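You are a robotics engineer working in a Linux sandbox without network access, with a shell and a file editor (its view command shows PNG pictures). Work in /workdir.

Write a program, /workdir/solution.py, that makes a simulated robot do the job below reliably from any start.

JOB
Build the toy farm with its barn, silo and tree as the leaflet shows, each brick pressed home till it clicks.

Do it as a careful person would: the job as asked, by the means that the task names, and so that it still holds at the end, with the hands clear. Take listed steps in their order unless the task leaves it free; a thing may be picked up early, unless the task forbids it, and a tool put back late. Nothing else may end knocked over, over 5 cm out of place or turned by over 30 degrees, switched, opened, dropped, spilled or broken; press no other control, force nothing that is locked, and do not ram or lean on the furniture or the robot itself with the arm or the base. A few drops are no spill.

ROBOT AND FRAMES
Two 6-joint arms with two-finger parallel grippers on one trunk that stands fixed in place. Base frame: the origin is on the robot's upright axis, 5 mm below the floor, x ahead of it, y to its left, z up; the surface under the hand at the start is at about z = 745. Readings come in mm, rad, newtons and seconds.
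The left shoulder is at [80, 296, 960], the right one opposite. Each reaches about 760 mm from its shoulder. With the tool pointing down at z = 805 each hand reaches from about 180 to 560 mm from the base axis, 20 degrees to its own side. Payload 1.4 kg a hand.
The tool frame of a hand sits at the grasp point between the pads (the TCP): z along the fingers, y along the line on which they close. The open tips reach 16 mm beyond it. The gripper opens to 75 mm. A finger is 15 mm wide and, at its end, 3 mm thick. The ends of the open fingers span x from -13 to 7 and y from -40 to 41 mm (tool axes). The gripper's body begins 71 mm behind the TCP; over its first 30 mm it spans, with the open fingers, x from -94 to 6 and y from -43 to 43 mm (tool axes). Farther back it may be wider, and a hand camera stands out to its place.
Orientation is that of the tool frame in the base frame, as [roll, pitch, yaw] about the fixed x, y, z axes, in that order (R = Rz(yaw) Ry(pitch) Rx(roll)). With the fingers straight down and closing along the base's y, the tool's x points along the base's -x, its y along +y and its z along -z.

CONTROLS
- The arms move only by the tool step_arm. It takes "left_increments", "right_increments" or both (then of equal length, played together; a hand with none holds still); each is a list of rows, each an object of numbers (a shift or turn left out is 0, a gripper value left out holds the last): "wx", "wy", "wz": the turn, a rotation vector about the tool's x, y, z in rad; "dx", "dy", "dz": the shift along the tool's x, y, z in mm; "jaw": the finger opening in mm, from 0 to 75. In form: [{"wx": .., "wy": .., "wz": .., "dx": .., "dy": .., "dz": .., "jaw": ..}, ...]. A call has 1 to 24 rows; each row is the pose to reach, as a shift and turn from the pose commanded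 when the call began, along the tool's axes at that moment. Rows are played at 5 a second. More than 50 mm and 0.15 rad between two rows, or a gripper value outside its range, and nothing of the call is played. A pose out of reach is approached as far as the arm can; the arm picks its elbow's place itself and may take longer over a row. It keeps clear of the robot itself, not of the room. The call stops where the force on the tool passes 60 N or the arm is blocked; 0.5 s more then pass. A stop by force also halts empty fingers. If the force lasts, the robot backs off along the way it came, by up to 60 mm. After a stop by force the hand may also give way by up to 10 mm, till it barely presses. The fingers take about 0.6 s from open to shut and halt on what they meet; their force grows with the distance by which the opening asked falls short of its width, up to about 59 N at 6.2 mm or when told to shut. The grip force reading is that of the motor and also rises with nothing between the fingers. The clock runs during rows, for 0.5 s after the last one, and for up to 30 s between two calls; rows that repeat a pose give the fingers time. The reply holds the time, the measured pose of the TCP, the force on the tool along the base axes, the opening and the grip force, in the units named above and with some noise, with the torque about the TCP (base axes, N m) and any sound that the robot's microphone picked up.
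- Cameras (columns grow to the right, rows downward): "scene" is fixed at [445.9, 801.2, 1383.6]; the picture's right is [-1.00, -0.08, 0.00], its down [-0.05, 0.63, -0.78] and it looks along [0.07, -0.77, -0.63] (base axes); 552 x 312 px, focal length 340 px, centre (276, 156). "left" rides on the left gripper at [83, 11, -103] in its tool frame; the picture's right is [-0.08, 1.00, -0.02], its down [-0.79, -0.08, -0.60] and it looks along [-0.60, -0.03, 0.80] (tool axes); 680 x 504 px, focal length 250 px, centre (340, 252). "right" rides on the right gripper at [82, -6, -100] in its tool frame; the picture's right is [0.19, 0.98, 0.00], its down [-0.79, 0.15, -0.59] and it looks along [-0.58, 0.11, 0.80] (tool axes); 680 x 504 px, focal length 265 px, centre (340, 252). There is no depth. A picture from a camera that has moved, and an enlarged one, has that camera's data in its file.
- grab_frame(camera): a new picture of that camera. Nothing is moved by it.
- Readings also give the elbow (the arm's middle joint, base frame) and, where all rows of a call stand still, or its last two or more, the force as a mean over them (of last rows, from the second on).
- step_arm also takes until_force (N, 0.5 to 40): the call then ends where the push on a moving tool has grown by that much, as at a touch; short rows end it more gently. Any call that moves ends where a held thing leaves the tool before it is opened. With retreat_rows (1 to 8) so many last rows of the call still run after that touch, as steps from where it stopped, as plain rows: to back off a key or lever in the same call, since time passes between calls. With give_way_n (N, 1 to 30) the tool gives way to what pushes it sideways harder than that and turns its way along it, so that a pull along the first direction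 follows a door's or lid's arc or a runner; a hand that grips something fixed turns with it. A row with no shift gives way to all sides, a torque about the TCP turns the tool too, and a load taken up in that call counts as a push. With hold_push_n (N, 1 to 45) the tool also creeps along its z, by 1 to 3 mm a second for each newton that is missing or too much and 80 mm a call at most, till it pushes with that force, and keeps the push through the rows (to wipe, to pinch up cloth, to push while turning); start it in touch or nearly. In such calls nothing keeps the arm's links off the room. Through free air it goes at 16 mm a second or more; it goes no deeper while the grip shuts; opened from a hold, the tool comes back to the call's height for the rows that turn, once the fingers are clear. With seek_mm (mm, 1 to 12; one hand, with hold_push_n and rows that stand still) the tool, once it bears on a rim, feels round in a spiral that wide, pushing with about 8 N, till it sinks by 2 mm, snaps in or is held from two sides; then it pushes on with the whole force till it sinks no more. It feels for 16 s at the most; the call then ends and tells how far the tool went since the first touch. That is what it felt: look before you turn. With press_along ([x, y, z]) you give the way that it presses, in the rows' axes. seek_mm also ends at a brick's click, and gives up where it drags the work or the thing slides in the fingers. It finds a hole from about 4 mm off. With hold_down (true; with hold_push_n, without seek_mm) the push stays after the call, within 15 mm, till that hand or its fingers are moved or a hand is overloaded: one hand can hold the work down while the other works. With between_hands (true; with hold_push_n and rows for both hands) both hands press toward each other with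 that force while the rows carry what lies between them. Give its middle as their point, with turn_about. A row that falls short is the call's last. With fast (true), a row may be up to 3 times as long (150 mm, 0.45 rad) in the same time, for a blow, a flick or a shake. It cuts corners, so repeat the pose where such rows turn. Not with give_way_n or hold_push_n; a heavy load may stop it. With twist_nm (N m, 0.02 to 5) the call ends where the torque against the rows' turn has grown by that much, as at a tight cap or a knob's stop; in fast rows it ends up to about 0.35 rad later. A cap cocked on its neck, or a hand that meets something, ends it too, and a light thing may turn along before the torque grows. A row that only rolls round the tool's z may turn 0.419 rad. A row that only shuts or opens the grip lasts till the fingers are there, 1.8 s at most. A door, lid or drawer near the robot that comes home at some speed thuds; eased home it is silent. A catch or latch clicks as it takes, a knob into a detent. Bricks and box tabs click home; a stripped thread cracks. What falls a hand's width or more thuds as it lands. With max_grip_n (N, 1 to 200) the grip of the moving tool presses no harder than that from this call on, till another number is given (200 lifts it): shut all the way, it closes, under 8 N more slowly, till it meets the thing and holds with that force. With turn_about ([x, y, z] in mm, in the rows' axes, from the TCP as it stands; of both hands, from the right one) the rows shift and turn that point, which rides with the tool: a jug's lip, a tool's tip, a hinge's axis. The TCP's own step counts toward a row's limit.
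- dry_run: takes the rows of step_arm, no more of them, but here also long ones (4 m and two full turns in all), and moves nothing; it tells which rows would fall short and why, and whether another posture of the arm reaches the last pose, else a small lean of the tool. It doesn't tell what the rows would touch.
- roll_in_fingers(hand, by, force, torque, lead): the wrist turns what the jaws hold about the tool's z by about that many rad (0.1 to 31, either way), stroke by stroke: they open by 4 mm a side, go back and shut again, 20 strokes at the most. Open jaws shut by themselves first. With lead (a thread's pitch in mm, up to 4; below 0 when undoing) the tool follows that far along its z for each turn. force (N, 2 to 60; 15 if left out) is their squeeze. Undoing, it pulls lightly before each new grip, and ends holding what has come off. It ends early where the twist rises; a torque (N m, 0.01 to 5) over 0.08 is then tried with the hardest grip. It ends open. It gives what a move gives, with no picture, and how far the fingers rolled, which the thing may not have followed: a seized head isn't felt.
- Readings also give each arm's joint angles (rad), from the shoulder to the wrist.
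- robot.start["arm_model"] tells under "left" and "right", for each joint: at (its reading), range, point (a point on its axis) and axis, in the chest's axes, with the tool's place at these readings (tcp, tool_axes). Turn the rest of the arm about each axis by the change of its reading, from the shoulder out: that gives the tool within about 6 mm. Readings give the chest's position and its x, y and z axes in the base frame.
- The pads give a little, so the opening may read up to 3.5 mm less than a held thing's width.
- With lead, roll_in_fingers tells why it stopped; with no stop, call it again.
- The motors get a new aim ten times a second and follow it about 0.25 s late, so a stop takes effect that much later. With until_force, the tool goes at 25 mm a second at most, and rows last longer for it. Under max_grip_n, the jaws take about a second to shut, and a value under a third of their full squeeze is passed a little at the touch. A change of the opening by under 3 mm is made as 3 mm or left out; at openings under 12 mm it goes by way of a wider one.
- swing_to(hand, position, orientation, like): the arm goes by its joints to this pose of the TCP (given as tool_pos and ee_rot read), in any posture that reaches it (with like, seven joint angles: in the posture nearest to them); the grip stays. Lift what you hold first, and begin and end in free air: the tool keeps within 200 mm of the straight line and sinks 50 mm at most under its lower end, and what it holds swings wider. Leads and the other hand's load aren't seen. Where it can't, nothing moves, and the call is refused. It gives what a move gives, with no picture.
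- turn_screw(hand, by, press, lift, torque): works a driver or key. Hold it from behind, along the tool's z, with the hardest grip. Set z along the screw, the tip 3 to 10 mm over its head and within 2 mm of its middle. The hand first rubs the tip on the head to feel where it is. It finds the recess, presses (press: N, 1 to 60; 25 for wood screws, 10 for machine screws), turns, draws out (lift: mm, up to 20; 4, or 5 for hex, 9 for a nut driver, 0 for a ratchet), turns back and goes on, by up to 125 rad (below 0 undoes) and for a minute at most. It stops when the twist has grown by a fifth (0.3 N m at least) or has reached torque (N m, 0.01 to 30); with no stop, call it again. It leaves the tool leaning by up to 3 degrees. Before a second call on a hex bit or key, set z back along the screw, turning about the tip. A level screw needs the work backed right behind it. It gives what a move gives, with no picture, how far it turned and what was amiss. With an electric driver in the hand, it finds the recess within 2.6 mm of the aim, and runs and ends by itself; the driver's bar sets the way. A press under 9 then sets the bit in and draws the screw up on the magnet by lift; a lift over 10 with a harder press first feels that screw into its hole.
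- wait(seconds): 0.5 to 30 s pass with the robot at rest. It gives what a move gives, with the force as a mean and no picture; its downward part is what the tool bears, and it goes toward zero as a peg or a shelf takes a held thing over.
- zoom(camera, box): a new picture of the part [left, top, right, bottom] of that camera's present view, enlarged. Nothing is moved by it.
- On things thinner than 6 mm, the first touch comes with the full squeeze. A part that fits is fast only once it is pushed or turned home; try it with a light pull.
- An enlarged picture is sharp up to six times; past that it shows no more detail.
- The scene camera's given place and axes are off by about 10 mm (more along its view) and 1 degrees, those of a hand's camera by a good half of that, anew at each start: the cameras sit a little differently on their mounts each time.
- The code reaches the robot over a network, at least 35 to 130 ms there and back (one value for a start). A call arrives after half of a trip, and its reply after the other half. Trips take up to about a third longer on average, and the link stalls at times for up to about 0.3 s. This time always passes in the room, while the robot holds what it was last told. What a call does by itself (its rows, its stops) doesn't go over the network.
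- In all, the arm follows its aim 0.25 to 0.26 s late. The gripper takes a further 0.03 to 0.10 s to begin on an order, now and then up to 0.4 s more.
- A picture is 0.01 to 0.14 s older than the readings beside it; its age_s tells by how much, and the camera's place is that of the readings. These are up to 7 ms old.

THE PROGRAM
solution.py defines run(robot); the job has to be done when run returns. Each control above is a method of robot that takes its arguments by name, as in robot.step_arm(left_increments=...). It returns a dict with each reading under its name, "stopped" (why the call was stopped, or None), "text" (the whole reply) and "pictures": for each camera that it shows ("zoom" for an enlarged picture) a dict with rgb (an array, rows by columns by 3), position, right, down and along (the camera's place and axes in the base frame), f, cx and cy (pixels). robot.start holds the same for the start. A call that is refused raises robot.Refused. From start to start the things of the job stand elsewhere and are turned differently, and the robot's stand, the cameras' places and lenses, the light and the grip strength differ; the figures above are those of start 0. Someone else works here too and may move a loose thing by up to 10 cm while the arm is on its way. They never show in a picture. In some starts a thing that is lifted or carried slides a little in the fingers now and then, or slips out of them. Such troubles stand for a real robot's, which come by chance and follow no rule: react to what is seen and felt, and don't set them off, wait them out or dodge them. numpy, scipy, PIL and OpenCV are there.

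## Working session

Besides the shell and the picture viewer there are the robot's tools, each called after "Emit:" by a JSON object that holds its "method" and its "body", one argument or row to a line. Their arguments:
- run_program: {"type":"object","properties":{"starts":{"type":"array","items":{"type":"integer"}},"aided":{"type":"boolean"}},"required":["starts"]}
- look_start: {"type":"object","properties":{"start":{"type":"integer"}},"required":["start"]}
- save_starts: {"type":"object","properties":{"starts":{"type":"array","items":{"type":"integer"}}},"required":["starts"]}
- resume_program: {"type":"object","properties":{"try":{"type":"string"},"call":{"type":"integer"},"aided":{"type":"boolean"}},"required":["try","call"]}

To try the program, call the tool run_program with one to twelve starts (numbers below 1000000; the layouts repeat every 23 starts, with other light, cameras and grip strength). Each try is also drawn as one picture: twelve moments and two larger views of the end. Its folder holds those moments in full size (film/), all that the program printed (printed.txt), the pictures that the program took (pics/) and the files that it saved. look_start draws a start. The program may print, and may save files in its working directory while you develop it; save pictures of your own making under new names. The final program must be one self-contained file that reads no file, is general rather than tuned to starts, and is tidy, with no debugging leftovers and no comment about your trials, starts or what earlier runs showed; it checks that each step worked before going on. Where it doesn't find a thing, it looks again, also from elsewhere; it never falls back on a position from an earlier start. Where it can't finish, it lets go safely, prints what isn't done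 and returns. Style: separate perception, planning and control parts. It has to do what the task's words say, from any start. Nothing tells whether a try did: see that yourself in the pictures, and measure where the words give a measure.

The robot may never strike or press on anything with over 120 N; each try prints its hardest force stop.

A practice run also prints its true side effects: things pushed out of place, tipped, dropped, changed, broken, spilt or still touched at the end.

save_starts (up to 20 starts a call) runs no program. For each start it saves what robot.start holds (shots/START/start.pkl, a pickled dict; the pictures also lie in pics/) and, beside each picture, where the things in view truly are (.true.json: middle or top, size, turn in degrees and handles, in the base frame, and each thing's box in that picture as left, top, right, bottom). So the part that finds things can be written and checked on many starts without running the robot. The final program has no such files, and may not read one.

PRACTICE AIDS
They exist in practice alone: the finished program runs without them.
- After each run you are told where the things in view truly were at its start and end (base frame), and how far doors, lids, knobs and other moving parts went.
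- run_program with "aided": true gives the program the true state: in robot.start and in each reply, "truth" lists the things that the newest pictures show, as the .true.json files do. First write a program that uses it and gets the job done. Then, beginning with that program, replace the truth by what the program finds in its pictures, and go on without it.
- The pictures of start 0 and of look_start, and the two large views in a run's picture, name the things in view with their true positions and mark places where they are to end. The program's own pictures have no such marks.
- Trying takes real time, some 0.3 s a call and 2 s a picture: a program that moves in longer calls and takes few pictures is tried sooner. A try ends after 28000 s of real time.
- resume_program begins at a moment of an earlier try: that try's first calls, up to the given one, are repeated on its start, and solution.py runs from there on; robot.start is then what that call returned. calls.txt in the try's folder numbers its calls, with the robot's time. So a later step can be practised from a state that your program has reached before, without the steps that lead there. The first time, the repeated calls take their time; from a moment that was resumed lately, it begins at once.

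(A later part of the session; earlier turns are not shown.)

```bash
cd /workdir && cat src/10_geometry.py src/20_pieces.py src/25_robot.py
```

```text
"""Builds the brick farm (barn, silo and tree) on its base plate.

Parts of this file: geometry, the pieces and the leaflet's design, perception, control,
planning, and the job that ties them together. Lengths are in mm and angles in rad.
"""
import itertools
from dataclasses import dataclass

import cv2
import numpy as np
from scipy.optimize import least_squares
from scipy.spatial import ConvexHull
from scipy.spatial.transform import Rotation

# ======================================================================================
# Geometry
# ======================================================================================

DEG = np.pi / 180
UP = np.array([0.0, 0.0, 1.0])


def rotation(vector):
    return cv2.Rodrigues(np.asarray(vector, float))[0]


def rotation_vector(matrix):
    return Rotation.from_matrix(matrix[:3, :3]).as_rotvec()


def pose(turn=None, shift=(0, 0, 0)):
    frame = np.tile(np.eye(4), np.shape(shift)[:-1] + (1, 1))
    if turn is not None:
        frame[..., :3, :3] = turn[..., :3, :3]
    frame[..., :3, 3] = shift
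    return frame


def flat_pose(x, y, z, yaw=0.0):
    return pose(rotation(UP * yaw), (x, y, z))


def twist_pose(twist):
    """The pose for six numbers: a shift, then a rotation vector."""
    return pose(rotation(twist[3:]), twist[:3])


def pose_twist(frame):
    return np.r_[frame[:3, 3], rotation_vector(frame)]


def pose_gap(frame, goal):
    """The shift and the rotation vector, in base axes, that take a frame to a goal."""
    return np.r_[goal[:3, 3] - frame[:3, 3], rotation_vector(goal[:3, :3] @ frame[:3, :3].T)]


def inverse(frame):
    return pose(frame[:3, :3].T, -frame[:3, :3].T @ frame[:3, 3])


def apply(frame, points):
    return np.asarray(points) @ frame[:3, :3].T + frame[:3, 3]


def shifted(frame, shift):
    return pose(frame, frame[..., :3, 3] + shift)


def raised(frame, height):
    return shifted(frame, UP * height)


def yaw_of(frame):
    return np.arctan2(frame[1, 0] - frame[0, 1], frame[0, 0] + frame[1, 1])


def lean_of(frame):
    return np.arccos(np.clip(frame[2, 2], -1, 1))


def wrap(angle, period=2 * np.pi):
    return (angle + period / 2) % period - period / 2


def norm(vectors):
    return np.linalg.norm(vectors, axis=-1)


def unit(vectors):
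    return vectors / (norm(vectors)[..., None] + 1e-12)


def direction(angle):
    """Level unit vectors at the given angles from the x axis."""
    return np.stack([np.cos(angle), np.sin(angle), np.zeros_like(angle)], -1)


# ======================================================================================
# The pieces and the leaflet's design
# ======================================================================================

PITCH = 16.0
BRICK_HEIGHT = 19.2
PLATE_HEIGHT = 6.4
SIDE_PLAY = 0.1
SLOPE_LIP = 3.4
STUD_HEIGHT = 4.2
STUD_RADIUS = 4.6
STUD_BORE = 2.9


class Shape:
    """A piece's form. Its frame lies in the middle of the underside, with z up."""

    def __init__(self, columns, rows, height, form="box"):
        self.columns, self.rows, self.height, self.form = columns, rows, height, form
        self.half = np.array([columns, rows]) * PITCH / 2 - SIDE_PLAY
        self.radius = self.half[0] if form == "round" else norm(self.half)
        self.period = 2 * np.pi if form == "slope" else np.pi / 2 if columns == rows else np.pi
        studded = {"tile": 0, "slope": 1}.get(form, columns)
        self.top = height + STUD_HEIGHT * bool(studded)
        self.studs = np.array([[(i - (columns - 1) / 2) * PITCH, (j - (rows - 1) / 2) * PITCH, self.top]
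                               for i in range(studded) for j in range(rows)]).reshape(-1, 3)
        x, y = self.half
        if form == "round":
            rim = direction(np.arange(16) * np.pi / 8) * x
            self.corners, self.lines = np.vstack([rim, rim + UP * height]), []
            return
        profile = [(-x, 0), (x, 0), (x, height), (-x, height)]
        if form == "slope":
            profile[2:3] = [(x, SLOPE_LIP), (0, height)]
        ends = [np.array([[a, side, b] for a, b in profile]) for side in (-y, y)]
        self.corners = np.vstack(ends)
        self.lines = list(zip(*ends)) + [line for end in ends for line in zip(end, np.roll(end, 1, 0))]

    @property
    def outline(self):
        """Points whose hull holds the piece with its studs."""
        rims = self.studs[:, None] + STUD_RADIUS * direction(np.arange(8) * np.pi / 4)
        return np.vstack([self.corners, rims.reshape(-1, 3)])

    @property
    def skin(self):
        """Points spread over the piece's body."""
        corners = self.corners[::len(self.corners) // 32 + 1]
        return np.unique((corners[:, None] * 2 + corners).reshape(-1, 3) / 3, axis=0)


BASE = Shape(10, 8, PLATE_HEIGHT)
WALL = Shape(2, 3, BRICK_HEIGHT)
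SQUARE = Shape(2, 2, BRICK_HEIGHT)
BEAM = Shape(4, 2, BRICK_HEIGHT)
LOFT = Shape(6, 3, PLATE_HEIGHT)
SLOPE = Shape(2, 3, BRICK_HEIGHT, "slope")
TILE = Shape(2, 3, PLATE_HEIGHT, "tile")
ROUND = Shape(2, 2, BRICK_HEIGHT, "round")

SHAPES = {
    "red brick": WALL, "yellow brick": SQUARE, "white plate": LOFT, "grey slope": SLOPE,
    "white tile": TILE, "blue round": ROUND, "white round": ROUND, "grey round": ROUND,
    "brown round": ROUND, "green beam": BEAM, "green brick": SQUARE,
}


class Step:
    """One piece of the leaflet: its first column and row of studs, and its level in plate heights."""

    def __init__(self, number, kind, column, row, level, yaw=0.0):
        self.number, self.kind, self.shape = number, kind, SHAPES[kind]
        self.seat = flat_pose((column + (self.shape.columns - BASE.columns) / 2) * PITCH,
                              (row + (self.shape.rows - BASE.rows) / 2) * PITCH,
                              level * PLATE_HEIGHT, yaw)

    def __str__(self):
        return f"{self.kind} of step {self.number}"


# Columns run to the right and rows upward in the leaflet's view from above.
DESIGN = [
    Step(2, "red brick", 0, 4, 1), Step(2, "yellow brick", 2, 5, 1), Step(2, "red brick", 4, 4, 1),
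    Step(3, "red brick", 0, 4, 4), Step(3, "red brick", 4, 4, 4),
    Step(4, "white plate", 0, 4, 7),
    Step(5, "grey slope", 0, 4, 8, np.pi), Step(5, "red brick", 2, 4, 8), Step(5, "grey slope", 4, 4, 8),
    Step(6, "grey slope", 1, 4, 11, np.pi), Step(6, "grey slope", 3, 4, 11),
    Step(7, "white tile", 2, 4, 14),
    Step(8, "blue round", 8, 5, 1), Step(8, "white round", 8, 5, 4),
    Step(9, "blue round", 8, 5, 7), Step(9, "white round", 8, 5, 10), Step(9, "grey round", 8, 5, 13),
    Step(10, "brown round", 7, 0, 1), Step(10, "green beam", 6, 0, 4), Step(10, "green brick", 7, 0, 7),
]


class Model:
    """Upright pieces that are joined: the solids they fill and the edges they show."""

    def __init__(self, parts):
        self.parts = parts
        self.prisms, self.drums, edges = [], [], []
        for shape, seat in parts:
            if shape.form == "round":
                self.drums.append([*seat[:3, 3], shape.radius, shape.height])
                edges += [self._circle(seat[:3, 3] + UP * z, shape.radius, 48, 0) for z in (0, shape.height)]
            else:
                planes = ConvexHull(apply(seat, shape.corners)).equations
                self.prisms.append(np.unique(planes.round(5), axis=0))
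                edges += [self._line(*apply(seat, line)) for line in shape.lines]
        self.cylinders = np.reshape(self.drums, (-1, 5))
        self.studs = np.vstack([apply(seat, shape.studs) for shape, seat in parts])
        self.studs = self.studs[self.distance(self.studs) > 0]
        for stud in self.studs:
            edges += [self._circle(stud, STUD_RADIUS, 16, -1), self._circle(stud, STUD_BORE, 12, 1)]
        self.edges = np.vstack(edges)
        pegs = [[x, y, z - STUD_HEIGHT, STUD_RADIUS, STUD_HEIGHT] for x, y, z in self.studs]
        self.cylinders = np.reshape(self.drums + pegs, (-1, 5))
        corners = np.vstack([apply(seat, shape.outline) for shape, seat in parts])
        self.low, self.high = corners.min(0), corners.max(0)

    # An edge sample is a point, a tangent and a sign: +1 where a stud's top gets brighter
    # outward, -1 where it gets darker, and 0 on the edges of a body.
    @staticmethod
    def _circle(centre, radius, count, sign):
        angles = (np.arange(count) + 0.5) * 2 * np.pi / count
        return np.c_[centre + radius * direction(angles), direction(angles + np.pi / 2), np.full(count, sign)]

    @staticmethod
    def _line(start, end):
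        count = int(np.clip(norm(end - start) / 2, 2, 30))
        points = start + np.outer((np.arange(count) + 0.5) / count, end - start)
        return np.c_[points, np.tile(unit(end - start), (count, 1)), np.zeros(count)]

    def distance(self, points):
        """Roughly how far points are from the solids; below 0 inside."""
        x, y, z, radius, height = self.cylinders.T
        beside = np.hypot(points[:, :1] - x, points[:, 1:2] - y) - radius
        nearest = np.maximum(beside, np.abs(points[:, 2:] - z - height / 2) - height / 2).min(1, initial=np.inf)
        for planes in self.prisms:
            nearest = np.minimum(nearest, (points @ planes[:, :3].T + planes[:, 3]).max(1))
        return nearest

    def hides(self, points, eye, studs=True, slack=0.12):
        """Which points cannot be seen from the eye."""
        rays = eye - points
        hidden = np.zeros(len(points), bool)
        for planes in self.prisms:
            rate = rays @ planes[:, :3].T + 1e-9
            cross = -(points @ planes[:, :3].T + planes[:, 3] + slack) / rate
            hidden |= np.where(rate < 0, cross, 0).max(1).clip(0) < np.where(rate > 0, cross, 1).min(1)
        flat = (rays[:, :2] ** 2).sum(1) + 1e-9
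        for x, y, z, radius, height in self.cylinders if studs else self.drums:
            near = np.flatnonzero(~hidden & (points[:, 2] < z + height - slack))
            away, ray = points[near] - [x, y, z], rays[near]
            middle = -(away[:, :2] * ray[:, :2]).sum(1) / flat[near]
            span = middle ** 2 - ((away[:, :2] ** 2).sum(1) - (radius - slack) ** 2) / flat[near]
            half = np.sqrt(span.clip(0))
            low, high = (slack - away[:, 2]) / ray[:, 2], (height - slack - away[:, 2]) / ray[:, 2]
            enter = np.maximum(middle - half, np.minimum(low, high)).clip(0)
            hidden[near] = enter < np.minimum(middle + half, np.maximum(low, high))
        return hidden

    def edges_seen(self, eye):
        edges = [self.edges]
        for x, y, z, radius, height in self.drums:
            away = eye[:2] - [x, y]
            if norm(away) > radius:
                for side in (-1, 1):
                    angle = np.arctan2(away[1], away[0]) + side * np.arccos(radius / norm(away))
                    foot = np.array([x, y, z]) + radius * direction(angle)
                    edges.append(self._line(foot, foot + UP * height))
        edges = np.vstack(edges)
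        return edges[~self.hides(edges[:, :3], eye)]


MODELS = {shape: Model([(shape, pose())]) for shape in {BASE, *SHAPES.values()}}


# ======================================================================================
# The robot's hands and arms
# ======================================================================================

# The grip frame has the tool's axes and lies midway between the ends of the fingers.
TIP_REACH = 16.0
FINGER_FRONT = 5.5
FINGER_SPLAY = 0.024
# Along a finger: the distance from its end, its width along -x, and its thickness.
FINGER_PROFILE = np.array([[0, 11.1, 2.8], [15, 26.1, 5.2], [25, 33.1, 6.6], [35, 43, 13], [50, 58, 23], [65, 95, 36]])


def finger_sections(opening, side):
    """The four corners of each cross-section of one finger, in the grip frame."""
    return np.array([[[FINGER_FRONT - a * width, side * (opening / 2 + FINGER_SPLAY * back + b * thickness), -back]
                      for a, b in ((0, 0), (0, 1), (1, 1), (1, 0))]
                     for back, width, thickness in FINGER_PROFILE])


def hand_points(opening, mount):
    """Points all over the fingers, the gripper's body and the camera, in the grip frame."""
    shares = np.linspace(0, 1, 4, endpoint=False)[:, None, None, None]
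    points = [list(itertools.product(np.linspace(-94, 8, 6), np.linspace(-45, 45, 5), (-85, -130, -190)))]
    for side in (-1, 1):
        sections = finger_sections(opening, side)
        sections = np.hstack([sections] + [a * sections[:, :2] + (1 - a) * sections[:, :1:-1] for a in (1 / 3, 2 / 3)])
        points.append((sections[:-1] + shares * np.diff(sections, axis=0)).reshape(-1, 3))
    points.append(apply(mount, list(itertools.product((-18, 0, 18), (-18, 0, 18), (0, -16, -32)))))
    return np.vstack(points)


def hand_pose(point, heading, tilt=0.0):
    """The grip frame at a point, its camera looking along the heading and its fingers tilted that way."""
    return pose(rotation(UP * heading) @ rotation([0, -tilt, 0]) @ np.diag([-1, 1, -1]), point)


JOINTS = [0, 1, 3, 4, 5, 6]
UPRIGHT = np.array([0, 0, 1, 1, 1, 0]) * np.pi / 2


class Linkage:
    """An arm's geometry: a turning foot, three links in one plane, and a wrist that leans and rolls."""

    def __init__(self, start, side):
        model = start["arm_model"][side]
        angles, self.limits, points, axes = (np.array(model[key])[JOINTS] for key in ("at", "range", "point", "axis"))
        frame = pose(np.array(start["chest axes"]).T, start["chest position"])
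        for joint, change in enumerate(UPRIGHT - angles):
            turn = rotation(unit(axes[joint]) * change)
            frame = frame @ pose(turn, points[joint] - turn @ points[joint])
            points[joint], axes[joint] = apply(frame, points[joint]), frame[:3, :3] @ axes[joint]
        self.senses = np.sign(axes.sum(1))
        self.foot = points[0]
        wrist = points[4] = [points[5, 0], self.foot[1], points[4, 2]]
        # Within the arm's plane a place is a complex number: outward, and upward.
        in_plane = (points[1:5] - self.foot) @ [1, 0, 1j]
        self.shoulder, self.links = in_plane[0], np.diff(in_plane)
        grip = frame @ pose(np.array(model["tool_axes"]).T, model["tcp"]) @ pose(None, UP * TIP_REACH)
        self.hand = twist_pose(pose_twist(shifted(grip, -np.array(wrist))))

    def forward(self, angles):
        """The grip frame for joint angles, or for each row of them."""
        change = np.reshape(angles - UPRIGHT, (-1, 6)) * self.senses
        pitch = np.cumsum(change[:, 1:4], 1)
        wrist = (self.shoulder + np.exp(-1j * pitch) @ self.links)[:, None]
        turn = Rotation.from_rotvec(UP * change[:, :1]) * Rotation.from_euler("YXZ", np.c_[pitch[:, 2], change[:, 4:]])
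        frames = pose(turn.as_matrix(), self.foot + direction(change[:, 0]) * wrist.real + UP * wrist.imag)
        return (frames @ self.hand).reshape(np.shape(angles)[:-1] + (4, 4))

    def backward(self, grips):
        """Joint angles for grip frames, and about how many mm each has to spare; below 0 it is out of reach."""
        frames = np.reshape(grips, (-1, 4, 4)) @ inverse(self.hand)
        away = frames[:, :3, 3] - self.foot
        bearing = np.arctan2(away[:, 1], away[:, 0])
        turn = Rotation.from_rotvec(-UP * bearing[:, None]).as_matrix() @ frames[:, :3, :3]
        pitch = np.arctan2(turn[:, 0, 2], turn[:, 2, 2])
        lean, roll = -np.arcsin(turn[:, 1, 2].clip(-1, 1)), np.arctan2(turn[:, 1, 0], turn[:, 1, 1])
        span = norm(away[:, :2]) + 1j * away[:, 2] - self.shoulder - self.links[2] * np.exp(-1j * pitch)
        upper, fore = np.abs(self.links[:2])
        stretch = upper + fore - abs(span)
        span *= np.minimum(1, (upper + fore - 3) / abs(span))
        rise = np.arccos(((upper ** 2 + abs(span) ** 2 - fore ** 2) / (2 * upper * abs(span))).clip(-1, 1))
        elbow = upper * np.exp(1j * (np.angle(span) + rise))
        first, second = np.angle(self.links[0] / elbow), np.angle(self.links[1] / (span - elbow))
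        angles = UPRIGHT + self.senses * np.c_[bearing, first, second - first, pitch - second, lean, roll]
        free = np.minimum(angles - self.limits[:, 0], self.limits[:, 1] - angles).min(1)
        spare = np.minimum(stretch, 120 * free)
        return angles.reshape(np.shape(grips)[:-2] + (6,)), spare.reshape(np.shape(grips)[:-2])

    def loads(self, angles):
        """How hard the arm's own weight turns each joint, about 1 at full stretch."""
        change = (angles - UPRIGHT) * self.senses
        moments = (np.exp(-1j * np.cumsum(change[..., 1:4], -1)) * self.links).real * [2.2, 1.5, 1.8]
        loads = np.zeros(np.shape(angles))
        loads[..., 1:4] = moments @ np.tril(np.ones((3, 3))) / [500, 400, 100]
        loads[..., 4] = -np.sin(change[..., 4])
        return loads * self.senses

    def levers(self, angles):
        """How the grip frame moves for each joint: one column of shift and turn per rad, in base axes."""
        here, moved = self.forward(angles), self.forward(angles + 1e-5 * np.eye(6))
        turns = Rotation.from_matrix(moved[:, :3, :3] @ here[:3, :3].T).as_rotvec()
        return np.c_[moved[:, :3, 3] - here[:3, 3], turns].T / 1e-5
```

```bash
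cd /workdir && cat src/30_vision.py src/35_find.py
```

```text
# ======================================================================================
# Perception: pictures, and fitting models to their edges
# ======================================================================================


def sample(image, pixels, smooth=cv2.INTER_LINEAR):
    """An image's values at an array of pixel positions; 0 outside of it."""
    flat = pixels.reshape(-1, 2)
    grid = np.resize(flat, (len(flat) // 512 + 1, 512, 2)).astype(np.float32)
    values = cv2.remap(image, grid, None, smooth).reshape(-1, *image.shape[2:])
    return values[:len(flat)].reshape(pixels.shape[:-1] + image.shape[2:])


class View:
    """A picture with its camera's pose, its gradients, and the part that the hand leaves clear."""

    def __init__(self, picture, camera):
        self.camera, self.focal = camera, picture["f"]
        self.centre = np.array([picture["cx"], picture["cy"]]) - 0.5
        self.image = cv2.GaussianBlur(picture["rgb"].astype(np.float32), (0, 0), 0.8)
        self.across = cv2.Scharr(self.image, -1, 1, 0, scale=1 / 32)
        self.down = cv2.Scharr(self.image, -1, 0, 1, scale=1 / 32)
        self.clear = np.zeros(self.image.shape[:2], np.uint8)
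        self.clear[3:-3, 3:-3] = 1

        def total(channels):
            return cv2.transform(channels, np.ones((1, 3)))

        xx, yy, xy = total(self.across ** 2), total(self.down ** 2), total(self.across * self.down)
        grain = np.sqrt(np.percentile((xx + yy)[::4, ::4], 30))
        floor = (0.3 + grain + 0.002 * cv2.blur(total(self.image), (9, 9))) ** 2
        # Two channels for the direction of an edge (at twice its angle), two for the way it gets brighter.
        strength = xx + yy + floor
        root = np.sqrt(2.4 * strength)
        self.field = cv2.merge([(xx - yy) / strength, 2 * xy / strength,
                                total(self.across) / root, total(self.down) / root])

    @property
    def eye(self):
        return self.camera[:3, 3]

    def project(self, points):
        local = apply(inverse(self.camera), points)
        return local[..., :2] / np.maximum(local[..., 2:], 1.0) * self.focal + self.centre

    def on_level(self, pixels, level):
        rays = np.c_[(pixels - self.centre) / self.focal, np.ones(len(pixels))] @ self.camera[:3, :3].T
        return self.eye + rays * ((level - self.eye[2]) / np.minimum(rays[:, 2:], -0.2))

    def pixels_per_mm(self, point):
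        return self.focal / max(apply(inverse(self.camera), point)[2], 30.0)

    def sees(self, points):
        return sample(self.clear, self.project(points), cv2.INTER_NEAREST) > 0

    def cover(self, corners, margin=1.5):
        """Leaves out what lies behind a convex body."""
        outline = cv2.convexHull(self.project(corners).clip(-8000, 8000).round().astype(np.int32))
        cv2.fillConvexPoly(self.clear, outline, 0)
        cv2.polylines(self.clear, [outline], True, 0, max(3, round(2 * margin * self.focal / 140)))

    def cover_hand(self, grip, opening):
        for side in (-1, 1):
            sections = apply(grip, finger_sections(opening, side))
            for lower, upper in zip(sections, sections[1:]):
                self.cover(np.vstack([lower, upper]))
        self.cover(apply(grip, list(itertools.product((-94, 8), (-60, 60), (-62, -130)))))

    def colour_at(self, points):
        return np.median(sample(self.image, self.project(points)), 0)

    def trace(self, edges, place):
        """Those edge samples that are in view, with their pixels and their normals in the picture."""
        edges = edges[self.sees(apply(place, edges[:, :3]))]
        pixels = self.project(apply(place, edges[:, :3]))
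        along = unit(self.project(apply(place, edges[:, :3] + 0.1 * edges[:, 3:6])) - pixels)
        return edges, pixels, np.c_[-along[:, 1], along[:, 0]]

    def agreement(self, edges, pixels, normals, field=None):
        """For each sample, from -1 to 1, how well the picture shows such an edge at the pixels."""
        x, y, sign = normals[:, 0], normals[:, 1], edges[:, 6]
        plain = sign == 0
        wanted = np.c_[(x * x - y * y) * plain, 2 * x * y * plain, x * sign, y * sign].astype(np.float32)
        return np.einsum("...ij,ij->...i", sample(self.field if field is None else field, pixels), wanted)

    def edge_offsets(self, edges, pixels, normals, reach):
        """How far along its normal each sample's edge lies, and whether there is one."""
        steps = np.linspace(-reach, reach, int(np.clip(2 * reach, 4, 14)) * 2 + 1)
        line = pixels[:, None] + normals[:, None] * steps[:, None]
        aside = np.c_[normals[:, 1], -normals[:, 0]][:, None]
        slope = sum(sample(gradient, line + k * aside, cv2.INTER_CUBIC) * normals[:, axis, None, None]
                    for axis, gradient in enumerate((self.across, self.down)) for k in (-1, 1))
        sign = edges[:, 6:]
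        response = np.where(sign == 0, norm(slope), (slope.sum(2) * sign).clip(0) * 0.7) / 2
        before, middle, after = response[:, :-2], response[:, 1:-1], response[:, 2:]
        peaks = (middle > before) & (middle >= after)
        merit = peaks * np.sqrt(middle) * np.exp(-(steps[1:-1] / reach) ** 2)
        best = np.arange(len(edges)), merit.argmax(1)
        fine = (before - after)[best] / np.minimum(2 * (before + after - 2 * middle)[best], -1e-6)
        weight = peaks[best] * middle[best] ** 2 / (middle[best] ** 2 + 2.0)
        return steps[1:-1][best[1]] + fine.clip(-1, 1) * (steps[1] - steps[0]), weight


@dataclass
class Fit:
    """A model's pose in a view, how well its outline and studs agree, and the share of it in view."""
    place: np.ndarray
    outline: float = 0.0
    studs: float = 0.0
    share: float = 0.0

    @property
    def score(self):
        return (self.outline + self.studs) / 2


def edges_from(view, model, place):
    return model.edges_seen(apply(inverse(place), view.eye))


def rate(view, edges, place):
    seen, pixels, normals = view.trace(edges, place)
    if len(seen) < 12:
        return Fit(place)
    agreement, plain = view.agreement(seen, pixels, normals), seen[:, 6] == 0
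    outline, studs = (agreement[part].mean() if part.sum() > 5 else agreement.mean() for part in (plain, ~plain))
    return Fit(place, outline, studs, len(seen) / len(edges))


def slide_to_edges(view, edges, place, reach):
    """Shifts a model across the picture, by up to `reach` mm, to where it agrees best."""
    edges, pixels, normals = view.trace(edges[::len(edges) // 500 * 2 + 1], place)
    if len(edges) < 12:
        return place, 0.0
    scale = view.pixels_per_mm(apply(place, edges[:, :3].mean(0)))
    stride = max(1.0, 0.4 * scale)
    count = int(reach * scale / stride) + 1
    shifts = np.mgrid[-count:count + 1, -count:count + 1].reshape(2, -1).T * stride
    field = view.field if stride < 1.5 else cv2.GaussianBlur(view.field, (0, 0), stride / 2)
    merit = view.agreement(edges, pixels + shifts[:, None], normals, field).mean(1)
    return shifted(place, view.camera[:3, :2] @ shifts[merit.argmax()] / scale), merit.max()


def fit_edges(view, edges, place, spread, reaches=(1.5, 1.0, 0.7, 0.5), expected=None):
    """Moves a model onto the picture's edges. `spread` is how far its pose may be from the expected one."""
    expected = place if expected is None else expected
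    for reach in reaches:
        seen, pixels, normals = view.trace(edges, place)
        if len(seen) < 12:
            return Fit(place)
        points = seen[:, :3]
        scale = view.pixels_per_mm(apply(place, points.mean(0)))
        window = max(reach * scale, 1.0 + 1.5 * reach)
        offsets, weight = view.edge_offsets(seen, pixels, normals, window)
        nudges = np.diag([0.01] * 3 + [1e-4] * 3)
        slopes = np.stack([((view.project(apply(place @ twist_pose(nudge), points)) - pixels) * normals).sum(1)
                           / nudge.sum() for nudge in nudges], 1)
        noise = 0.4 + 0.08 * scale
        firmness = np.diag(1 / np.asarray(spread, float) ** 2)
        pull = -firmness @ pose_twist(inverse(expected) @ place)
        change = np.zeros(6)
        for tolerance in (window, window / 2, window / 3, window / 4):
            trust = weight / (1 + ((offsets - slopes @ change) / tolerance) ** 2) ** 2 / noise ** 2
            change = np.linalg.solve(slopes.T * trust @ slopes + firmness, slopes.T * trust @ offsets + pull)
        place = place @ twist_pose(change)
    return rate(view, edges, place)


def finger_edges(opening):
    """The outline of the finger ends as the hand's camera sees it."""
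    lines = []
    for side in (-1, 1):
        tip, low, high = finger_sections(opening, side)[:3]
        lines += [(tip[1], low[1]), (low[1], high[1]), (tip[0], tip[1]), (tip[0], tip[3]),
                  (tip[3], low[3]), (low[3], high[3])]
    shares = np.linspace(0.1, 0.9, 9)[:, None]
    return np.vstack([np.c_[a + shares * (b - a), np.tile(unit(b - a), (9, 1)), np.zeros(9)] for a, b in lines])


def find_fingers(view, opening):
    """The grip frame in a view whose camera pose is given in the tool's frame."""
    edges, nominal = finger_edges(opening), pose(None, UP * TIP_REACH)
    sight = unit(nominal[:3, 3] - view.eye)
    tries = [slide_to_edges(view, edges, shifted(nominal, sight * depth), 16) for depth in range(-18, 19, 3)]
    start = max(tries, key=lambda result: result[1])[0]
    return fit_edges(view, edges, start, [20] * 3 + [0.4 * DEG] * 3, expected=nominal)


# ======================================================================================
# Perception: finding the pieces and the base plate
# ======================================================================================

ON_TABLE = np.array([20, 20, 0.7, 0.2 * DEG, 0.2 * DEG, 0.5])
FREE = np.array([20, 20, 20, 0.1, 0.1, 0.5])
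SMALL_TURNS = np.array([0, -4, 4]) * DEG
MAP_GRAIN = 0.5


def level_map(view, level):
    """The picture laid out flat at a height: the image, where it is valid, and its corner's place."""
    height, width = view.clear.shape
    border = np.array(list(itertools.product(np.linspace(0, width, 5), np.linspace(0, height, 5))))
    reach = 1.9 * (view.eye[2] - level)
    outline = view.on_level(border, level)[:, :2].clip(view.eye[:2] - reach, view.eye[:2] + reach)
    corner = outline.min(0)
    size = tuple((np.ptp(outline, axis=0) / MAP_GRAIN).astype(int) + 40)
    lens = np.array([[view.focal, 0, view.centre[0]], [0, view.focal, view.centre[1]], [0, 0, 1]])
    warp = lens @ (inverse(view.camera) @ flat_pose(*corner, level))[:3, [0, 1, 3]] * [MAP_GRAIN, MAP_GRAIN, 1]
    flags = cv2.INTER_LINEAR | cv2.WARP_INVERSE_MAP
    image = cv2.warpPerspective(view.image, warp, size, flags=flags, borderMode=cv2.BORDER_REPLICATE)
    return image, cv2.warpPerspective(view.clear, warp, size, flags=flags), corner


def find_studs(view, level, least=0.3):
    """The pixels of the bright rings that the tops of studs at about this height make."""
    image, valid, corner = level_map(view, level)
    brightness = cv2.GaussianBlur(np.log(cv2.transform(image, np.ones((1, 3))) + 40), (0, 0), 0.6)
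    down, across = np.gradient(brightness)
    scale = valid / (np.hypot(down, across) + 0.012)
    y, x = np.mgrid[-13:14, -13:14] * MAP_GRAIN
    r = np.hypot(x, y) + 1e-6
    ring = np.exp(-4 * (r - STUD_BORE) ** 2) / STUD_BORE - np.exp(-4 * (r - STUD_RADIUS) ** 2) / STUD_RADIUS
    ring /= np.abs(ring).sum()
    match = cv2.filter2D(across * scale, -1, ring * x / r) + cv2.filter2D(down * scale, -1, ring * y / r)
    rows, columns = np.nonzero((match > least) & (match == cv2.dilate(match, np.ones((21, 21)))))
    return view.project(np.c_[np.c_[columns, rows] * MAP_GRAIN + corner, np.full(len(rows), level)])


def stud_groups(points, pitches):
    """Splits studs into square lattices, the largest first: members, their cells, and the lattice's yaw."""
    apart = points[None, :, :2] - points[:, None, :2]
    linked = (norm(apart) > pitches[0]) & (norm(apart) < pitches[1])
    angles = np.arctan2(apart[..., 1], apart[..., 0])
    votes = (np.exp(4j * angles) * linked).sum(1)
    groups, free = [], np.ones(len(points), bool)
    for seed in np.argsort(-np.abs(votes)):
        if not free[seed]:
            continue
        yaw = np.angle(votes[seed] + votes[linked[seed]].sum()) / 4
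        cells, queue, free[seed] = {seed: np.zeros(2)}, [seed], False
        for stud in queue:
            for other in np.flatnonzero(linked[stud] & free & (np.abs(wrap(angles[stud] - yaw, np.pi / 2)) < 0.2)):
                cells[other], free[other] = cells[stud] + direction(angles[stud, other] - yaw)[:2].round(), False
                queue.append(other)
        if len(queue) > 1:
            groups.append((queue, np.array(list(cells.values()))))
    return sorted(groups, key=lambda group: -len(group[0]))


def lattice_frame(cells, points):
    """The level frame in which the points lie at their cells."""
    planned, seen = (cells * PITCH) @ [1, 1j], points[:, :2] @ [1, 1j]
    yaw = np.angle(((seen - seen.mean()) * np.conj(planned - planned.mean())).sum())
    origin = seen.mean() - planned.mean() * np.exp(1j * yaw)
    return flat_pose(origin.real, origin.imag, points[0, 2], yaw)


def lattice_places(shape, cells, least):
    """Every pose in a lattice's frame that puts studs of the shape on at least so many of the cells."""
    for yaw in np.arange(0, shape.period - 0.1, np.pi / 2):
        studs = apply(flat_pose(0, 0, 0, yaw), shape.studs)[:, :2] / PITCH
        span = np.ptp(studs, axis=0).round()
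        for first in itertools.product(*(np.arange(cells[:, k].min() - span[k], cells[:, k].max() + 1) for k in (0, 1))):
            count = ((cells >= first) & (cells <= first + span)).all(1).sum()
            if count >= least:
                yield count, flat_pose(*(first - studs.min(0)) * PITCH, -shape.top, yaw)


def colours_of(view, shape, place):
    """The colour of a piece's top, that of its sides, and that of the table around it."""
    around = direction(np.arange(48) * np.pi / 24)
    rim = around / (1 if shape.form == "round" else np.abs(around).max(1)[:, None]) * np.r_[shape.half, 0]
    top = rim * 0.9 + UP * shape.height
    if len(shape.studs):
        top = (shape.studs[:, None] + around * (STUD_RADIUS + STUD_BORE) / 2).reshape(-1, 3)
    sides = rim + UP * (SLOPE_LIP if shape.form == "slope" else shape.height) * 0.6
    sides = sides[~MODELS[shape].hides(sides, apply(inverse(place), view.eye))]
    table = apply(place, np.vstack([around * (shape.radius + gap) for gap in (12, 20, 28)]))
    table = table[view.sees(table)] if view.sees(table).any() else table
    return [view.colour_at(points) for points in (apply(place, top), apply(place, sides if len(sides) else top), table)]


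def tile_places(view, table):
    """Pale patches of a tile's size."""
    image, valid, corner = level_map(view, table + TILE.height)
    blue = cv2.GaussianBlur(np.log(image[::2, ::2, 2] + 10), (0, 0), 0.7)
    pale = blue - cv2.morphologyEx(blue, cv2.MORPH_OPEN, np.ones((45, 45)))
    mask = (pale > 0.2) & (pale > 0.6 * cv2.dilate(pale, np.ones((15, 15)))) & (valid[::2, ::2] > 0)
    mask = cv2.morphologyEx(mask.astype(np.uint8), cv2.MORPH_OPEN, np.ones((5, 5)))
    for patch in cv2.findContours(mask, cv2.RETR_LIST, cv2.CHAIN_APPROX_SIMPLE)[0]:
        middle, size, angle = cv2.minAreaRect(patch)
        size = np.array(size) * 2 * MAP_GRAIN
        if np.abs(np.sort(size) + 1 - 2 * TILE.half).max() < 7:
            yaw = angle * DEG + (size[0] > size[1]) * np.pi / 2
            yield flat_pose(*(np.array(middle) * 2 * MAP_GRAIN + corner), table, yaw)


def convincing(shape, fit):
    return fit.outline > (0.68 if shape is TILE else 0.5) and fit.studs > 0.33


def in_full_view(view, shape, place):
    """Whether a piece is seen from steeply enough and with room around it, so that its form is certain."""
    away = view.eye - place[:3, 3]
    grown = shape.corners + 4 * np.sign(shape.corners) * [1, 1, 0]
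    return norm(away[:2]) + shape.radius < 1.75 * away[2] and view.sees(apply(place, grown)).all()


def find_shapes(view, table):
    """The pieces that stand upright on the table, by their form alone."""
    pixels = find_studs(view, table + WALL.top)
    found = []
    for members, cells in stud_groups(view.on_level(pixels, table + WALL.top), (13.2, 18.5)):
        tries = []
        for shape in (WALL, SQUARE, BEAM, LOFT, SLOPE, ROUND):
            least = max(2, len(shape.studs) / 2, 0.74 * len(cells))
            if least > len(shape.studs):
                continue
            lattice = lattice_frame(cells, view.on_level(pixels[members], table + shape.top))
            for _, seat in lattice_places(shape, cells, least):
                edges = edges_from(view, MODELS[shape], lattice @ seat)
                place, _ = slide_to_edges(view, edges, lattice @ seat, 0.5)
                tries.append((rate(view, edges, place).score, shape, edges, place))
        tries = sorted(tries, key=lambda entry: -entry[0])[:4]
        found += [(shape, fit_edges(view, edges, place, ON_TABLE)) for _, shape, edges, place in tries]
    found += [(TILE, refit(view, MODELS[TILE], place, ON_TABLE, 4, SMALL_TURNS)) for place in tile_places(view, table)]
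    kept = []
    for shape, fit in sorted(found, key=lambda entry: (entry[0] is TILE, -entry[1].score)):
        if convincing(shape, fit) and all(norm(fit.place[:2, 3] - other.place[:2, 3]) > shape.half.min() + rival.half.min() - 4
                                          for rival, other in kept):
            kept.append((shape, fit))
    return kept


def refit(view, model, place, spread, reach, turns=(0,)):
    """Finds a model again within `reach` mm of where it is expected, and turned by about one of the turns."""
    edges = edges_from(view, model, place)
    tries = [slide_to_edges(view, edges, place @ flat_pose(0, 0, 0, turn), reach) for turn in turns]
    start = max(tries, key=lambda result: result[1])[0]
    rough = fit_edges(view, edges, start, spread, (1.5, 1.0), expected=place)
    return fit_edges(view, edges_from(view, model, rough.place), rough.place, spread, (0.7, 0.5), expected=place)


def find_base(view, model, guess):
    """The base plate with what is built on it, or None. The guess gives its level and settles ties."""
    level = guess[2, 3] + BASE.top
    pixels = find_studs(view, level, 0.36)
    best = None
    for members, cells in stud_groups(view.on_level(pixels, level), (13.8, 18.2))[:2]:
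        if len(cells) < 6 or best:
            break
        start = lattice_frame(cells, view.on_level(pixels[members], level))
        spots = np.c_[cells * PITCH, np.zeros(len(cells))]

        def misfit(twist):
            missed = view.project(apply(start @ twist_pose(twist), spots)) - pixels[members]
            return np.r_[missed.ravel(), twist / [50, 50, 15, 0.02, 0.02, 1]]

        lattice = start @ twist_pose(least_squares(misfit, np.zeros(6), loss="soft_l1", x_scale=FREE).x)
        eye = apply(inverse(lattice), view.eye)
        rays = apply(inverse(lattice), view.on_level(pixels, level)) - eye
        cells = (eye - rays * eye[2] / rays[:, 2:])[:, :2] / PITCH
        cells = cells[norm(cells - cells.round()) < 0.1].round()
        if len(cells) < 6:
            continue
        places = sorted(lattice_places(BASE, cells, 0.7 * len(cells)), key=lambda entry: -entry[0])
        tries = []
        for count, seat in places:
            for yaw in (0, np.pi) * int(count >= places[0][0] - 1):
                place = lattice @ seat @ flat_pose(0, 0, 0, yaw)
                studs = BASE.studs[view.sees(apply(place, BASE.studs))]
                missing = (~model.hides(studs, apply(inverse(place), view.eye), studs=False)).sum() - count
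                same_way = abs(wrap(yaw_of(place) - yaw_of(guess))) < np.pi / 2
                favour = same_way * (0.5 + (norm(place[:2, 3] - guess[:2, 3]) < 8))
                tries.append((count - 0.5 * max(missing, 0) + 2 * favour, favour, place))
        tries = sorted(tries, key=lambda entry: -entry[0])[:4]
        fits = []
        for merit, favour, place in tries:
            if merit > tries[0][0] - 4 and (favour or len(model.parts) > 1):
                edges = edges_from(view, model, place)
                fits.append((rate(view, edges, place).score + 0.02 * favour, edges, place))
        if fits:
            fit = fit_edges(view, *max(fits, key=lambda entry: entry[0])[1:], FREE, (0.9, 0.6, 0.5))
            best = fit if fit.studs > 0.45 and fit.outline > 0.2 else None
    return best
```

```bash
cd /workdir && cat src/40_calibration.py src/45_scene.py; cat dev/tail.py dev/lib.py dev/build.py
```

```text
# ======================================================================================
# Perception: where the hands truly are
# ======================================================================================

# What an arm's readings miss, a row each: the pose of its foot, the zeros of its joints,
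# their backlash, their sag, and the pose of the hand. First as expected, then its spread.
USUAL_ERRORS = np.array([[0] * 6, [0] * 6, [2.6, 0.7, 0, 0.4, 1.2, 0.8], [0, 5, 5, 10, 9, 0], [0] * 6]) / 1000
ERROR_SPREAD = np.array([[8, 8, 4, 0.014, 0.014, 0], [0.01, 0.012, 0.015, 0.05, 0.05, 0.05], [0.0006] * 6,
                         [0, 0.005, 0.008, 0.006, 0.006, 0], [1, 1, 1.5, 0.007, 0.007, 0.01]])
SIGHTING_NOISE = np.array([0.6] * 3 + [0.003] * 3)


class Calibration:
    """Turns an arm's joint readings into the true grip frame, and back."""

    def __init__(self, linkage):
        self.linkage, self.errors = linkage, USUAL_ERRORS.copy()

    def _foot(self, twist):
        return pose(None, self.linkage.foot) @ twist_pose(twist) @ pose(None, -self.linkage.foot)

    def grip(self, angles, slack=0.0, errors=None):
        """`slack` tells for each joint, from -1 to 1, which way it last turned."""
        foot, zeros, backlash, sag, hand = self.errors if errors is None else errors
        true = angles + zeros - backlash * slack + sag * self.linkage.loads(angles + zeros)
        return self._foot(foot) @ self.linkage.forward(true) @ twist_pose(hand)

    def angles(self, grips, present=None, slack=None):
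        """Readings for grip frames, and the reach to spare. From present angles, backlash is taken up too."""
        foot, zeros, backlash, sag, hand = self.errors
        true, spare = self.linkage.backward(inverse(self._foot(foot)) @ grips @ inverse(twist_pose(hand)))
        angles = true - sag * self.linkage.loads(true) - zeros
        if present is not None:
            wanted = ((angles - present + backlash * slack) / 0.001).clip(-1, 1) ** 3
            angles = angles + backlash * (slack * (1 - np.abs(wanted)) + wanted)
        return angles, spare


class Surveyor:
    """A Kalman filter that learns the arms' errors from sightings of the base plate, which lies level."""

    def __init__(self, calibrations, table):
        self.calibrations = calibrations
        self.plate = np.array([0.0, 0.0, table, 0.0])
        self.covariance = np.diag(np.r_[0, 0, 15, 0, np.tile(ERROR_SPREAD.ravel(), len(calibrations))] ** 2)
        self.plate_may_have_moved()

    @property
    def base(self):
        return flat_pose(*self.plate)

    @property
    def table(self):
        return self.plate[2]

    def plate_may_have_moved(self):
        self.plate_at_rest = False

    def add(self, calibration, angles, slack, seen):
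        """Takes in the plate's pose as seen from the grip frame. Tells whether it could be believed."""
        believed = self.plate_at_rest and self._update(calibration, angles, slack, seen)
        if not believed:
            kept = self.plate.copy(), self.covariance.copy()
            place, loose = calibration.grip(angles, slack) @ seen, [0, 1, 3]
            self.plate[loose] = *place[:2, 3], yaw_of(place)
            self.covariance[loose], self.covariance[:, loose] = 0, 0
            self.covariance[loose, loose] = 1e4, 1e4, 1
            believed = self._update(calibration, angles, slack, seen)
            if not believed:
                self.plate, self.covariance = kept
        self.plate_at_rest |= believed
        return believed

    def _update(self, calibration, angles, slack, seen):
        size = ERROR_SPREAD.size
        own = 4 + self.calibrations.index(calibration) * size + np.arange(size)

        def misfit(state):
            place = calibration.grip(angles, slack, state[own].reshape(-1, 6)) @ seen
            return pose_gap(flat_pose(*state[:4]), place) / SIGHTING_NOISE

        state = before = np.concatenate([self.plate] + [each.errors.ravel() for each in self.calibrations])
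        for _ in range(2):
            missed, slopes = misfit(state), np.zeros((6, len(state)))
            for index in np.r_[:4, own]:
                slopes[:, index] = (misfit(state + 1e-6 * (np.arange(len(state)) == index)) - missed) / 1e-6
            surprise = slopes @ (state - before) - missed
            firmness = np.linalg.inv(slopes @ self.covariance @ slopes.T + np.eye(6))
            gain = self.covariance @ slopes.T @ firmness
            state = before + gain @ surprise
        SHOW('  sighting', surprise @ firmness @ surprise, TW(surprise * SIGHTING_NOISE))  #DBG
        if surprise @ firmness @ surprise > 30:
            return False
        self.covariance = self.covariance - gain @ slopes @ self.covariance
        self.covariance = (self.covariance + self.covariance.T) / 2
        self.plate = state[:4]
        for each, errors in zip(self.calibrations, state[4:].reshape(-1, *ERROR_SPREAD.shape)):
            each.errors = errors
        return True


# ======================================================================================
# Perception: what lies where
# ======================================================================================

USUAL_TABLE = 745.0
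PALE_KINDS = ("white round", "grey round")


@dataclass(eq=False)
class Piece:
    """A loose piece, where it was last seen, and how light it looked against the table each time."""
    kind: str
    place: np.ndarray
    lightness: list

    @property
    def shape(self):
        return SHAPES[self.kind]

    @property
    def middle(self):
        return apply(self.place, UP * self.shape.height / 2)

    def looks_like(self, other):
        return self.kind == other.kind or {self.kind, other.kind} == set(PALE_KINDS)


def name_piece(view, shape, place):
    """The piece that a form and its colour make, or None if the set has no such piece."""
    top, sides, table = (colour + 5 for colour in colours_of(view, shape, place))
    red, green, blue = np.log(top * sides) / 2
    lightness = np.log(top.sum() * sides.sum() ** 2) / 3 - np.log(table.sum())
    warmth, table_warmth = red - blue, np.log(table[0] / table[2])
    if shape is ROUND:
        brown = lightness + 0.1 * table_warmth - warmth < -0.68
        kind = "blue round" if warmth < -0.2 else "brown round" if brown else "white round"
    elif shape is SQUARE:
        kind = "green brick" if green > red else "yellow brick" if green - blue > red - green else None
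    else:
        kind, right = {WALL: ("red brick", red - green > 0.25), BEAM: ("green beam", green > red),
                       SLOPE: ("grey slope", abs(red - green) < 0.4), LOFT: ("white plate", warmth < 0.6),
                       TILE: ("white tile", top.min() > table.min() * 1.2 and warmth < 0.6)}[shape]
        kind = kind if right else None
    DBG('colour', kind=kind, place=place, top=top, sides=sides, table=table, form=(shape.columns, shape.rows, shape.form))  #DBG
    return Piece(kind, place, [lightness]) if kind else None


class Scene:
    """The base plate with what is built on it, and the loose pieces around it."""

    def __init__(self, calibrations):
        self.surveyor = Surveyor(calibrations, USUAL_TABLE)
        self.pieces, self.built, self.farm = [], [], MODELS[BASE]
        self.base, self.ground = None, np.empty((0, 2))

    @property
    def table(self):
        return self.surveyor.table

    @property
    def to_build(self):
        return [step for step in DESIGN if step not in self.built]

    def add_built(self, step):
        self.built.append(step)
        self.farm = Model(self.farm.parts + [(step.shape, step.seat)])

    def missing(self):
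        """The kinds of which fewer pieces are known than are still needed."""
        known, needed = ([thing.kind for thing in things] for things in (self.pieces, self.to_build))
        return {kind for kind in needed if known.count(kind) < needed.count(kind)}

    def sight_base(self, arm, view, learn=True):
        """Looks for the base plate in a view, first where it was. Tells whether it was found."""
        fit = None if self.base is None else refit(view, self.farm, self.surveyor.base, FREE, 5)
        if fit is None or fit.studs < 0.45 or fit.outline < 0.5:
            SHOW('  base refit weak', fit and (fit.outline, fit.studs, fit.share))  #DBG
            fit = find_base(view, self.farm, self.surveyor.base)
        if fit is None or fit.share < 0.12:
            return False
        DBG('base', place=fit.place, outline=fit.outline, studs=fit.studs, share=fit.share, built=len(self.built))  #DBG
        seen = inverse(arm.grip) @ fit.place
        if learn and not self.surveyor.add(arm.calibration, arm.angles, arm.slack, seen):
            return False
        view.camera = arm.grip @ arm.mount
        self.base = arm.grip @ seen
        return True

    def sight_pieces(self, view):
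        """Brings the list of loose pieces up to date with a view."""
        for shape, seat in self.farm.parts:
            view.cover(apply(self.base @ seat, shape.outline), 0)
        unseen = list(self.pieces)
        for shape, fit in find_shapes(view, self.table):
            found = name_piece(view, shape, fit.place)
            near = [piece for piece in unseen if norm(piece.middle[:2] - fit.place[:2, 3]) < 20]
            same = [piece for piece in near if found and piece.looks_like(found)]
            unseen = [piece for piece in unseen if piece not in near]
            if not found or not in_full_view(view, shape, fit.place):
                continue
            if same:
                same[0].place = fit.place
                same[0].lightness += found.lightness
            else:
                SHOW('  new', found.kind, found.middle, yaw_of(found.place) / DEG, fit.outline, fit.studs, [p.kind for p in near])  #DBG
                self.pieces = [piece for piece in self.pieces if piece not in near] + [found]
        for piece in unseen:
            if in_full_view(view, piece.shape, piece.place):
                fit = refit(view, MODELS[piece.shape], piece.place, ON_TABLE, 8, SMALL_TURNS)
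                if convincing(piece.shape, fit):
                    piece.place = fit.place
                else:
                    SHOW('  gone', piece.kind, piece.middle, fit.outline, fit.studs)  #DBG
                    self.pieces.remove(piece)
        self._tell_pale_rounds_apart()

    def _tell_pale_rounds_apart(self):
        """White and grey differ too little to be told alone, so the darkest of them counts as the grey one."""
        pale = sorted((piece for piece in self.pieces if piece.kind in PALE_KINDS), key=lambda p: np.mean(p.lightness))
        for rank, piece in enumerate(pale):
            piece.kind = "white round" if rank else "grey round"

    def mark_ground(self):
        """Remembers that the table reaches at least as far as the things that lie on it."""
        feet = [apply(piece.place, piece.shape.corners) for piece in self.pieces] + [apply(self.base, BASE.corners)]
        points = np.vstack([self.ground] + [foot[:, :2] for foot in feet])
        self.ground = points[ConvexHull(points).vertices]

    def clearance(self, points, margins, ignore=()):
        """By how much the points keep more than their margins from the farm and the loose pieces, up to 20 mm."""
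        least = 20.0
        things = [(MODELS[piece.shape], piece.place, 2.0) for piece in self.pieces if piece not in ignore]
        if self.base is not None and BASE not in ignore:
            things.append((self.farm, self.base, 0.0))
        for model, place, doubt in things:
            local = apply(inverse(place), points)
            near = np.maximum(model.low - local, local - model.high).max(1) - margins - doubt < least
            if near.any():
                least = min(least, (model.distance(local[near]) - margins[near]).min() - doubt)
        return least




# ---- development wrapper ----
import pickle as _pickle, traceback as _tb, time as _time
_LOG = []
_STATE = dict(call=0, clock=0.0)
_TRACE = open('trace.txt', 'w')
np.set_printoptions(suppress=True, linewidth=220, precision=1)
def DBG(tag, **data):
    if 'pic' in data:
        data['pic'] = {k: v for k, v in data['pic'].items() if k != 'rgb'}
    _LOG.append(dict(tag=tag, call=_STATE['call'], clock=_STATE['clock'], **data))
def SHOW(*a):
    a = [round(float(x), 2) if isinstance(x, (float, np.floating)) else x for x in a]
    print(f"[{_STATE['call']} {_STATE['clock']:.0f}s]", *a, file=_TRACE, flush=True)
def TW(T):
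    t = pose_twist(T) if np.ndim(T) == 2 else np.array(T)
    return np.r_[t[:3], t[3:] / DEG]
class _Proxy:
    def __init__(s, r): s._r = r; s.start = r.start; s.Refused = r.Refused
    def __getattr__(s, name):
        def call(**kw):
            r = getattr(s._r, name)(**kw)
            _STATE['call'] += 1; _STATE['clock'] = r.get('clock', _STATE['clock'])
            if r.get('truth'): _STATE['truth'] = r['truth']
            extra = [l for l in r['text'].split('\n') if not l.startswith(('left_', 'right_', 'clock', 'chest', 'left joints', 'right joints'))]
            if extra and not r.get('pictures'): SHOW('  TEXT', name, extra)
            return r
        return call
_run = run
def run(robot):
    t = _time.time()
    try: _run(_Proxy(robot))
    except Exception:
        SHOW(_tb.format_exc()); print('CRASH', _tb.format_exc()[-300:])
    finally:
        SHOW('real', _time.time() - t, 'cpu', _time.process_time())
        _pickle.dump(_LOG, open('log.pkl', 'wb'))
import glob,pickle,json,time,sys,os
_src=''.join(open(f).read() for f in sorted(glob.glob('/workdir/src/*.py')))
open('/tmp/all_src.py','w').write(_src)
def DBG(*a,**k): pass
def SHOW(*a,**k): pass
exec(compile(_src,'/tmp/all_src.py','exec'))
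np.set_printoptions(suppress=True,linewidth=200,precision=2)
def camT(p): return pose(Rotation.from_matrix(np.stack([p['right'],p['down'],p['along']],1)).as_matrix(),p['position'])
def draw(im,view,edges,place,col=(0,255,0),s=1):
    e,px,n=view.trace(edges,place)
    for q in px: cv2.circle(im,tuple(np.round(((q+.5)*s-.5)*16).astype(int)),14 if s>1 else 9,col,-1,cv2.LINE_AA,4)
def grid(ims,cols):
    ims=list(ims)
    while len(ims)%cols: ims.append(ims[0]*0)
    return np.vstack([np.hstack(ims[i:i+cols]) for i in range(0,len(ims),cols)])
def truth(s):
    th={}
    for c in ('scene','left','right'):
        for t in json.load(open(f'/workdir/shots/{s if s<40 else s%23}/pics/000_{c}.true.json'))['things']: th[(t['name'],tuple(t['centre']))]=t
    return list(th.values())
def load(run):
    d=glob.glob(f'/workdir/runs/{run}')[-1]; L=pickle.load(open(d+'/log.pkl','rb'))
    F=sorted(glob.glob(d+'/pics/*.png'),key=lambda f:int(f.split('/')[-1].split('_')[0]))[3:]; P=[e for e in L if e['tag']=='pic']
    if len(F)!=len(P): print('picture count differs',len(F),len(P))
    for e,f in zip(P,F): e['file']=f
    return L
def mkview(e,camera=None,grip=None):
    p=dict(e['pic'],rgb=cv2.imread(e['file'])[...,::-1]); v=View(p,e['camera']); v.cover_hand(e['grip'],e['opening']); v.bgr=cv2.imread(e['file'])
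    if camera is not None: v.camera=camera
    return v
def TW(T):
    t = pose_twist(T) if np.ndim(T) == 2 else np.array(T)
    return np.r_[t[:3], t[3:] / DEG]
"""build.py [final | exp/file.py]: concatenates src/ into solution.py"""
import glob,sys
src=''.join(open(f).read() for f in sorted(glob.glob('/workdir/src/*.py')))
if sys.argv[1:]==['final']:
    src=''.join(l for l in src.splitlines(True) if not l.rstrip().endswith('#DBG')).rstrip()+'\n'
else:
    for f in sys.argv[1:]: src+=open(f).read()
    src+=open('/workdir/dev/tail.py').read()
compile(src,'solution.py','exec'); open('/workdir/solution.py','w').write(src); print(len(src.splitlines()),'lines')
```

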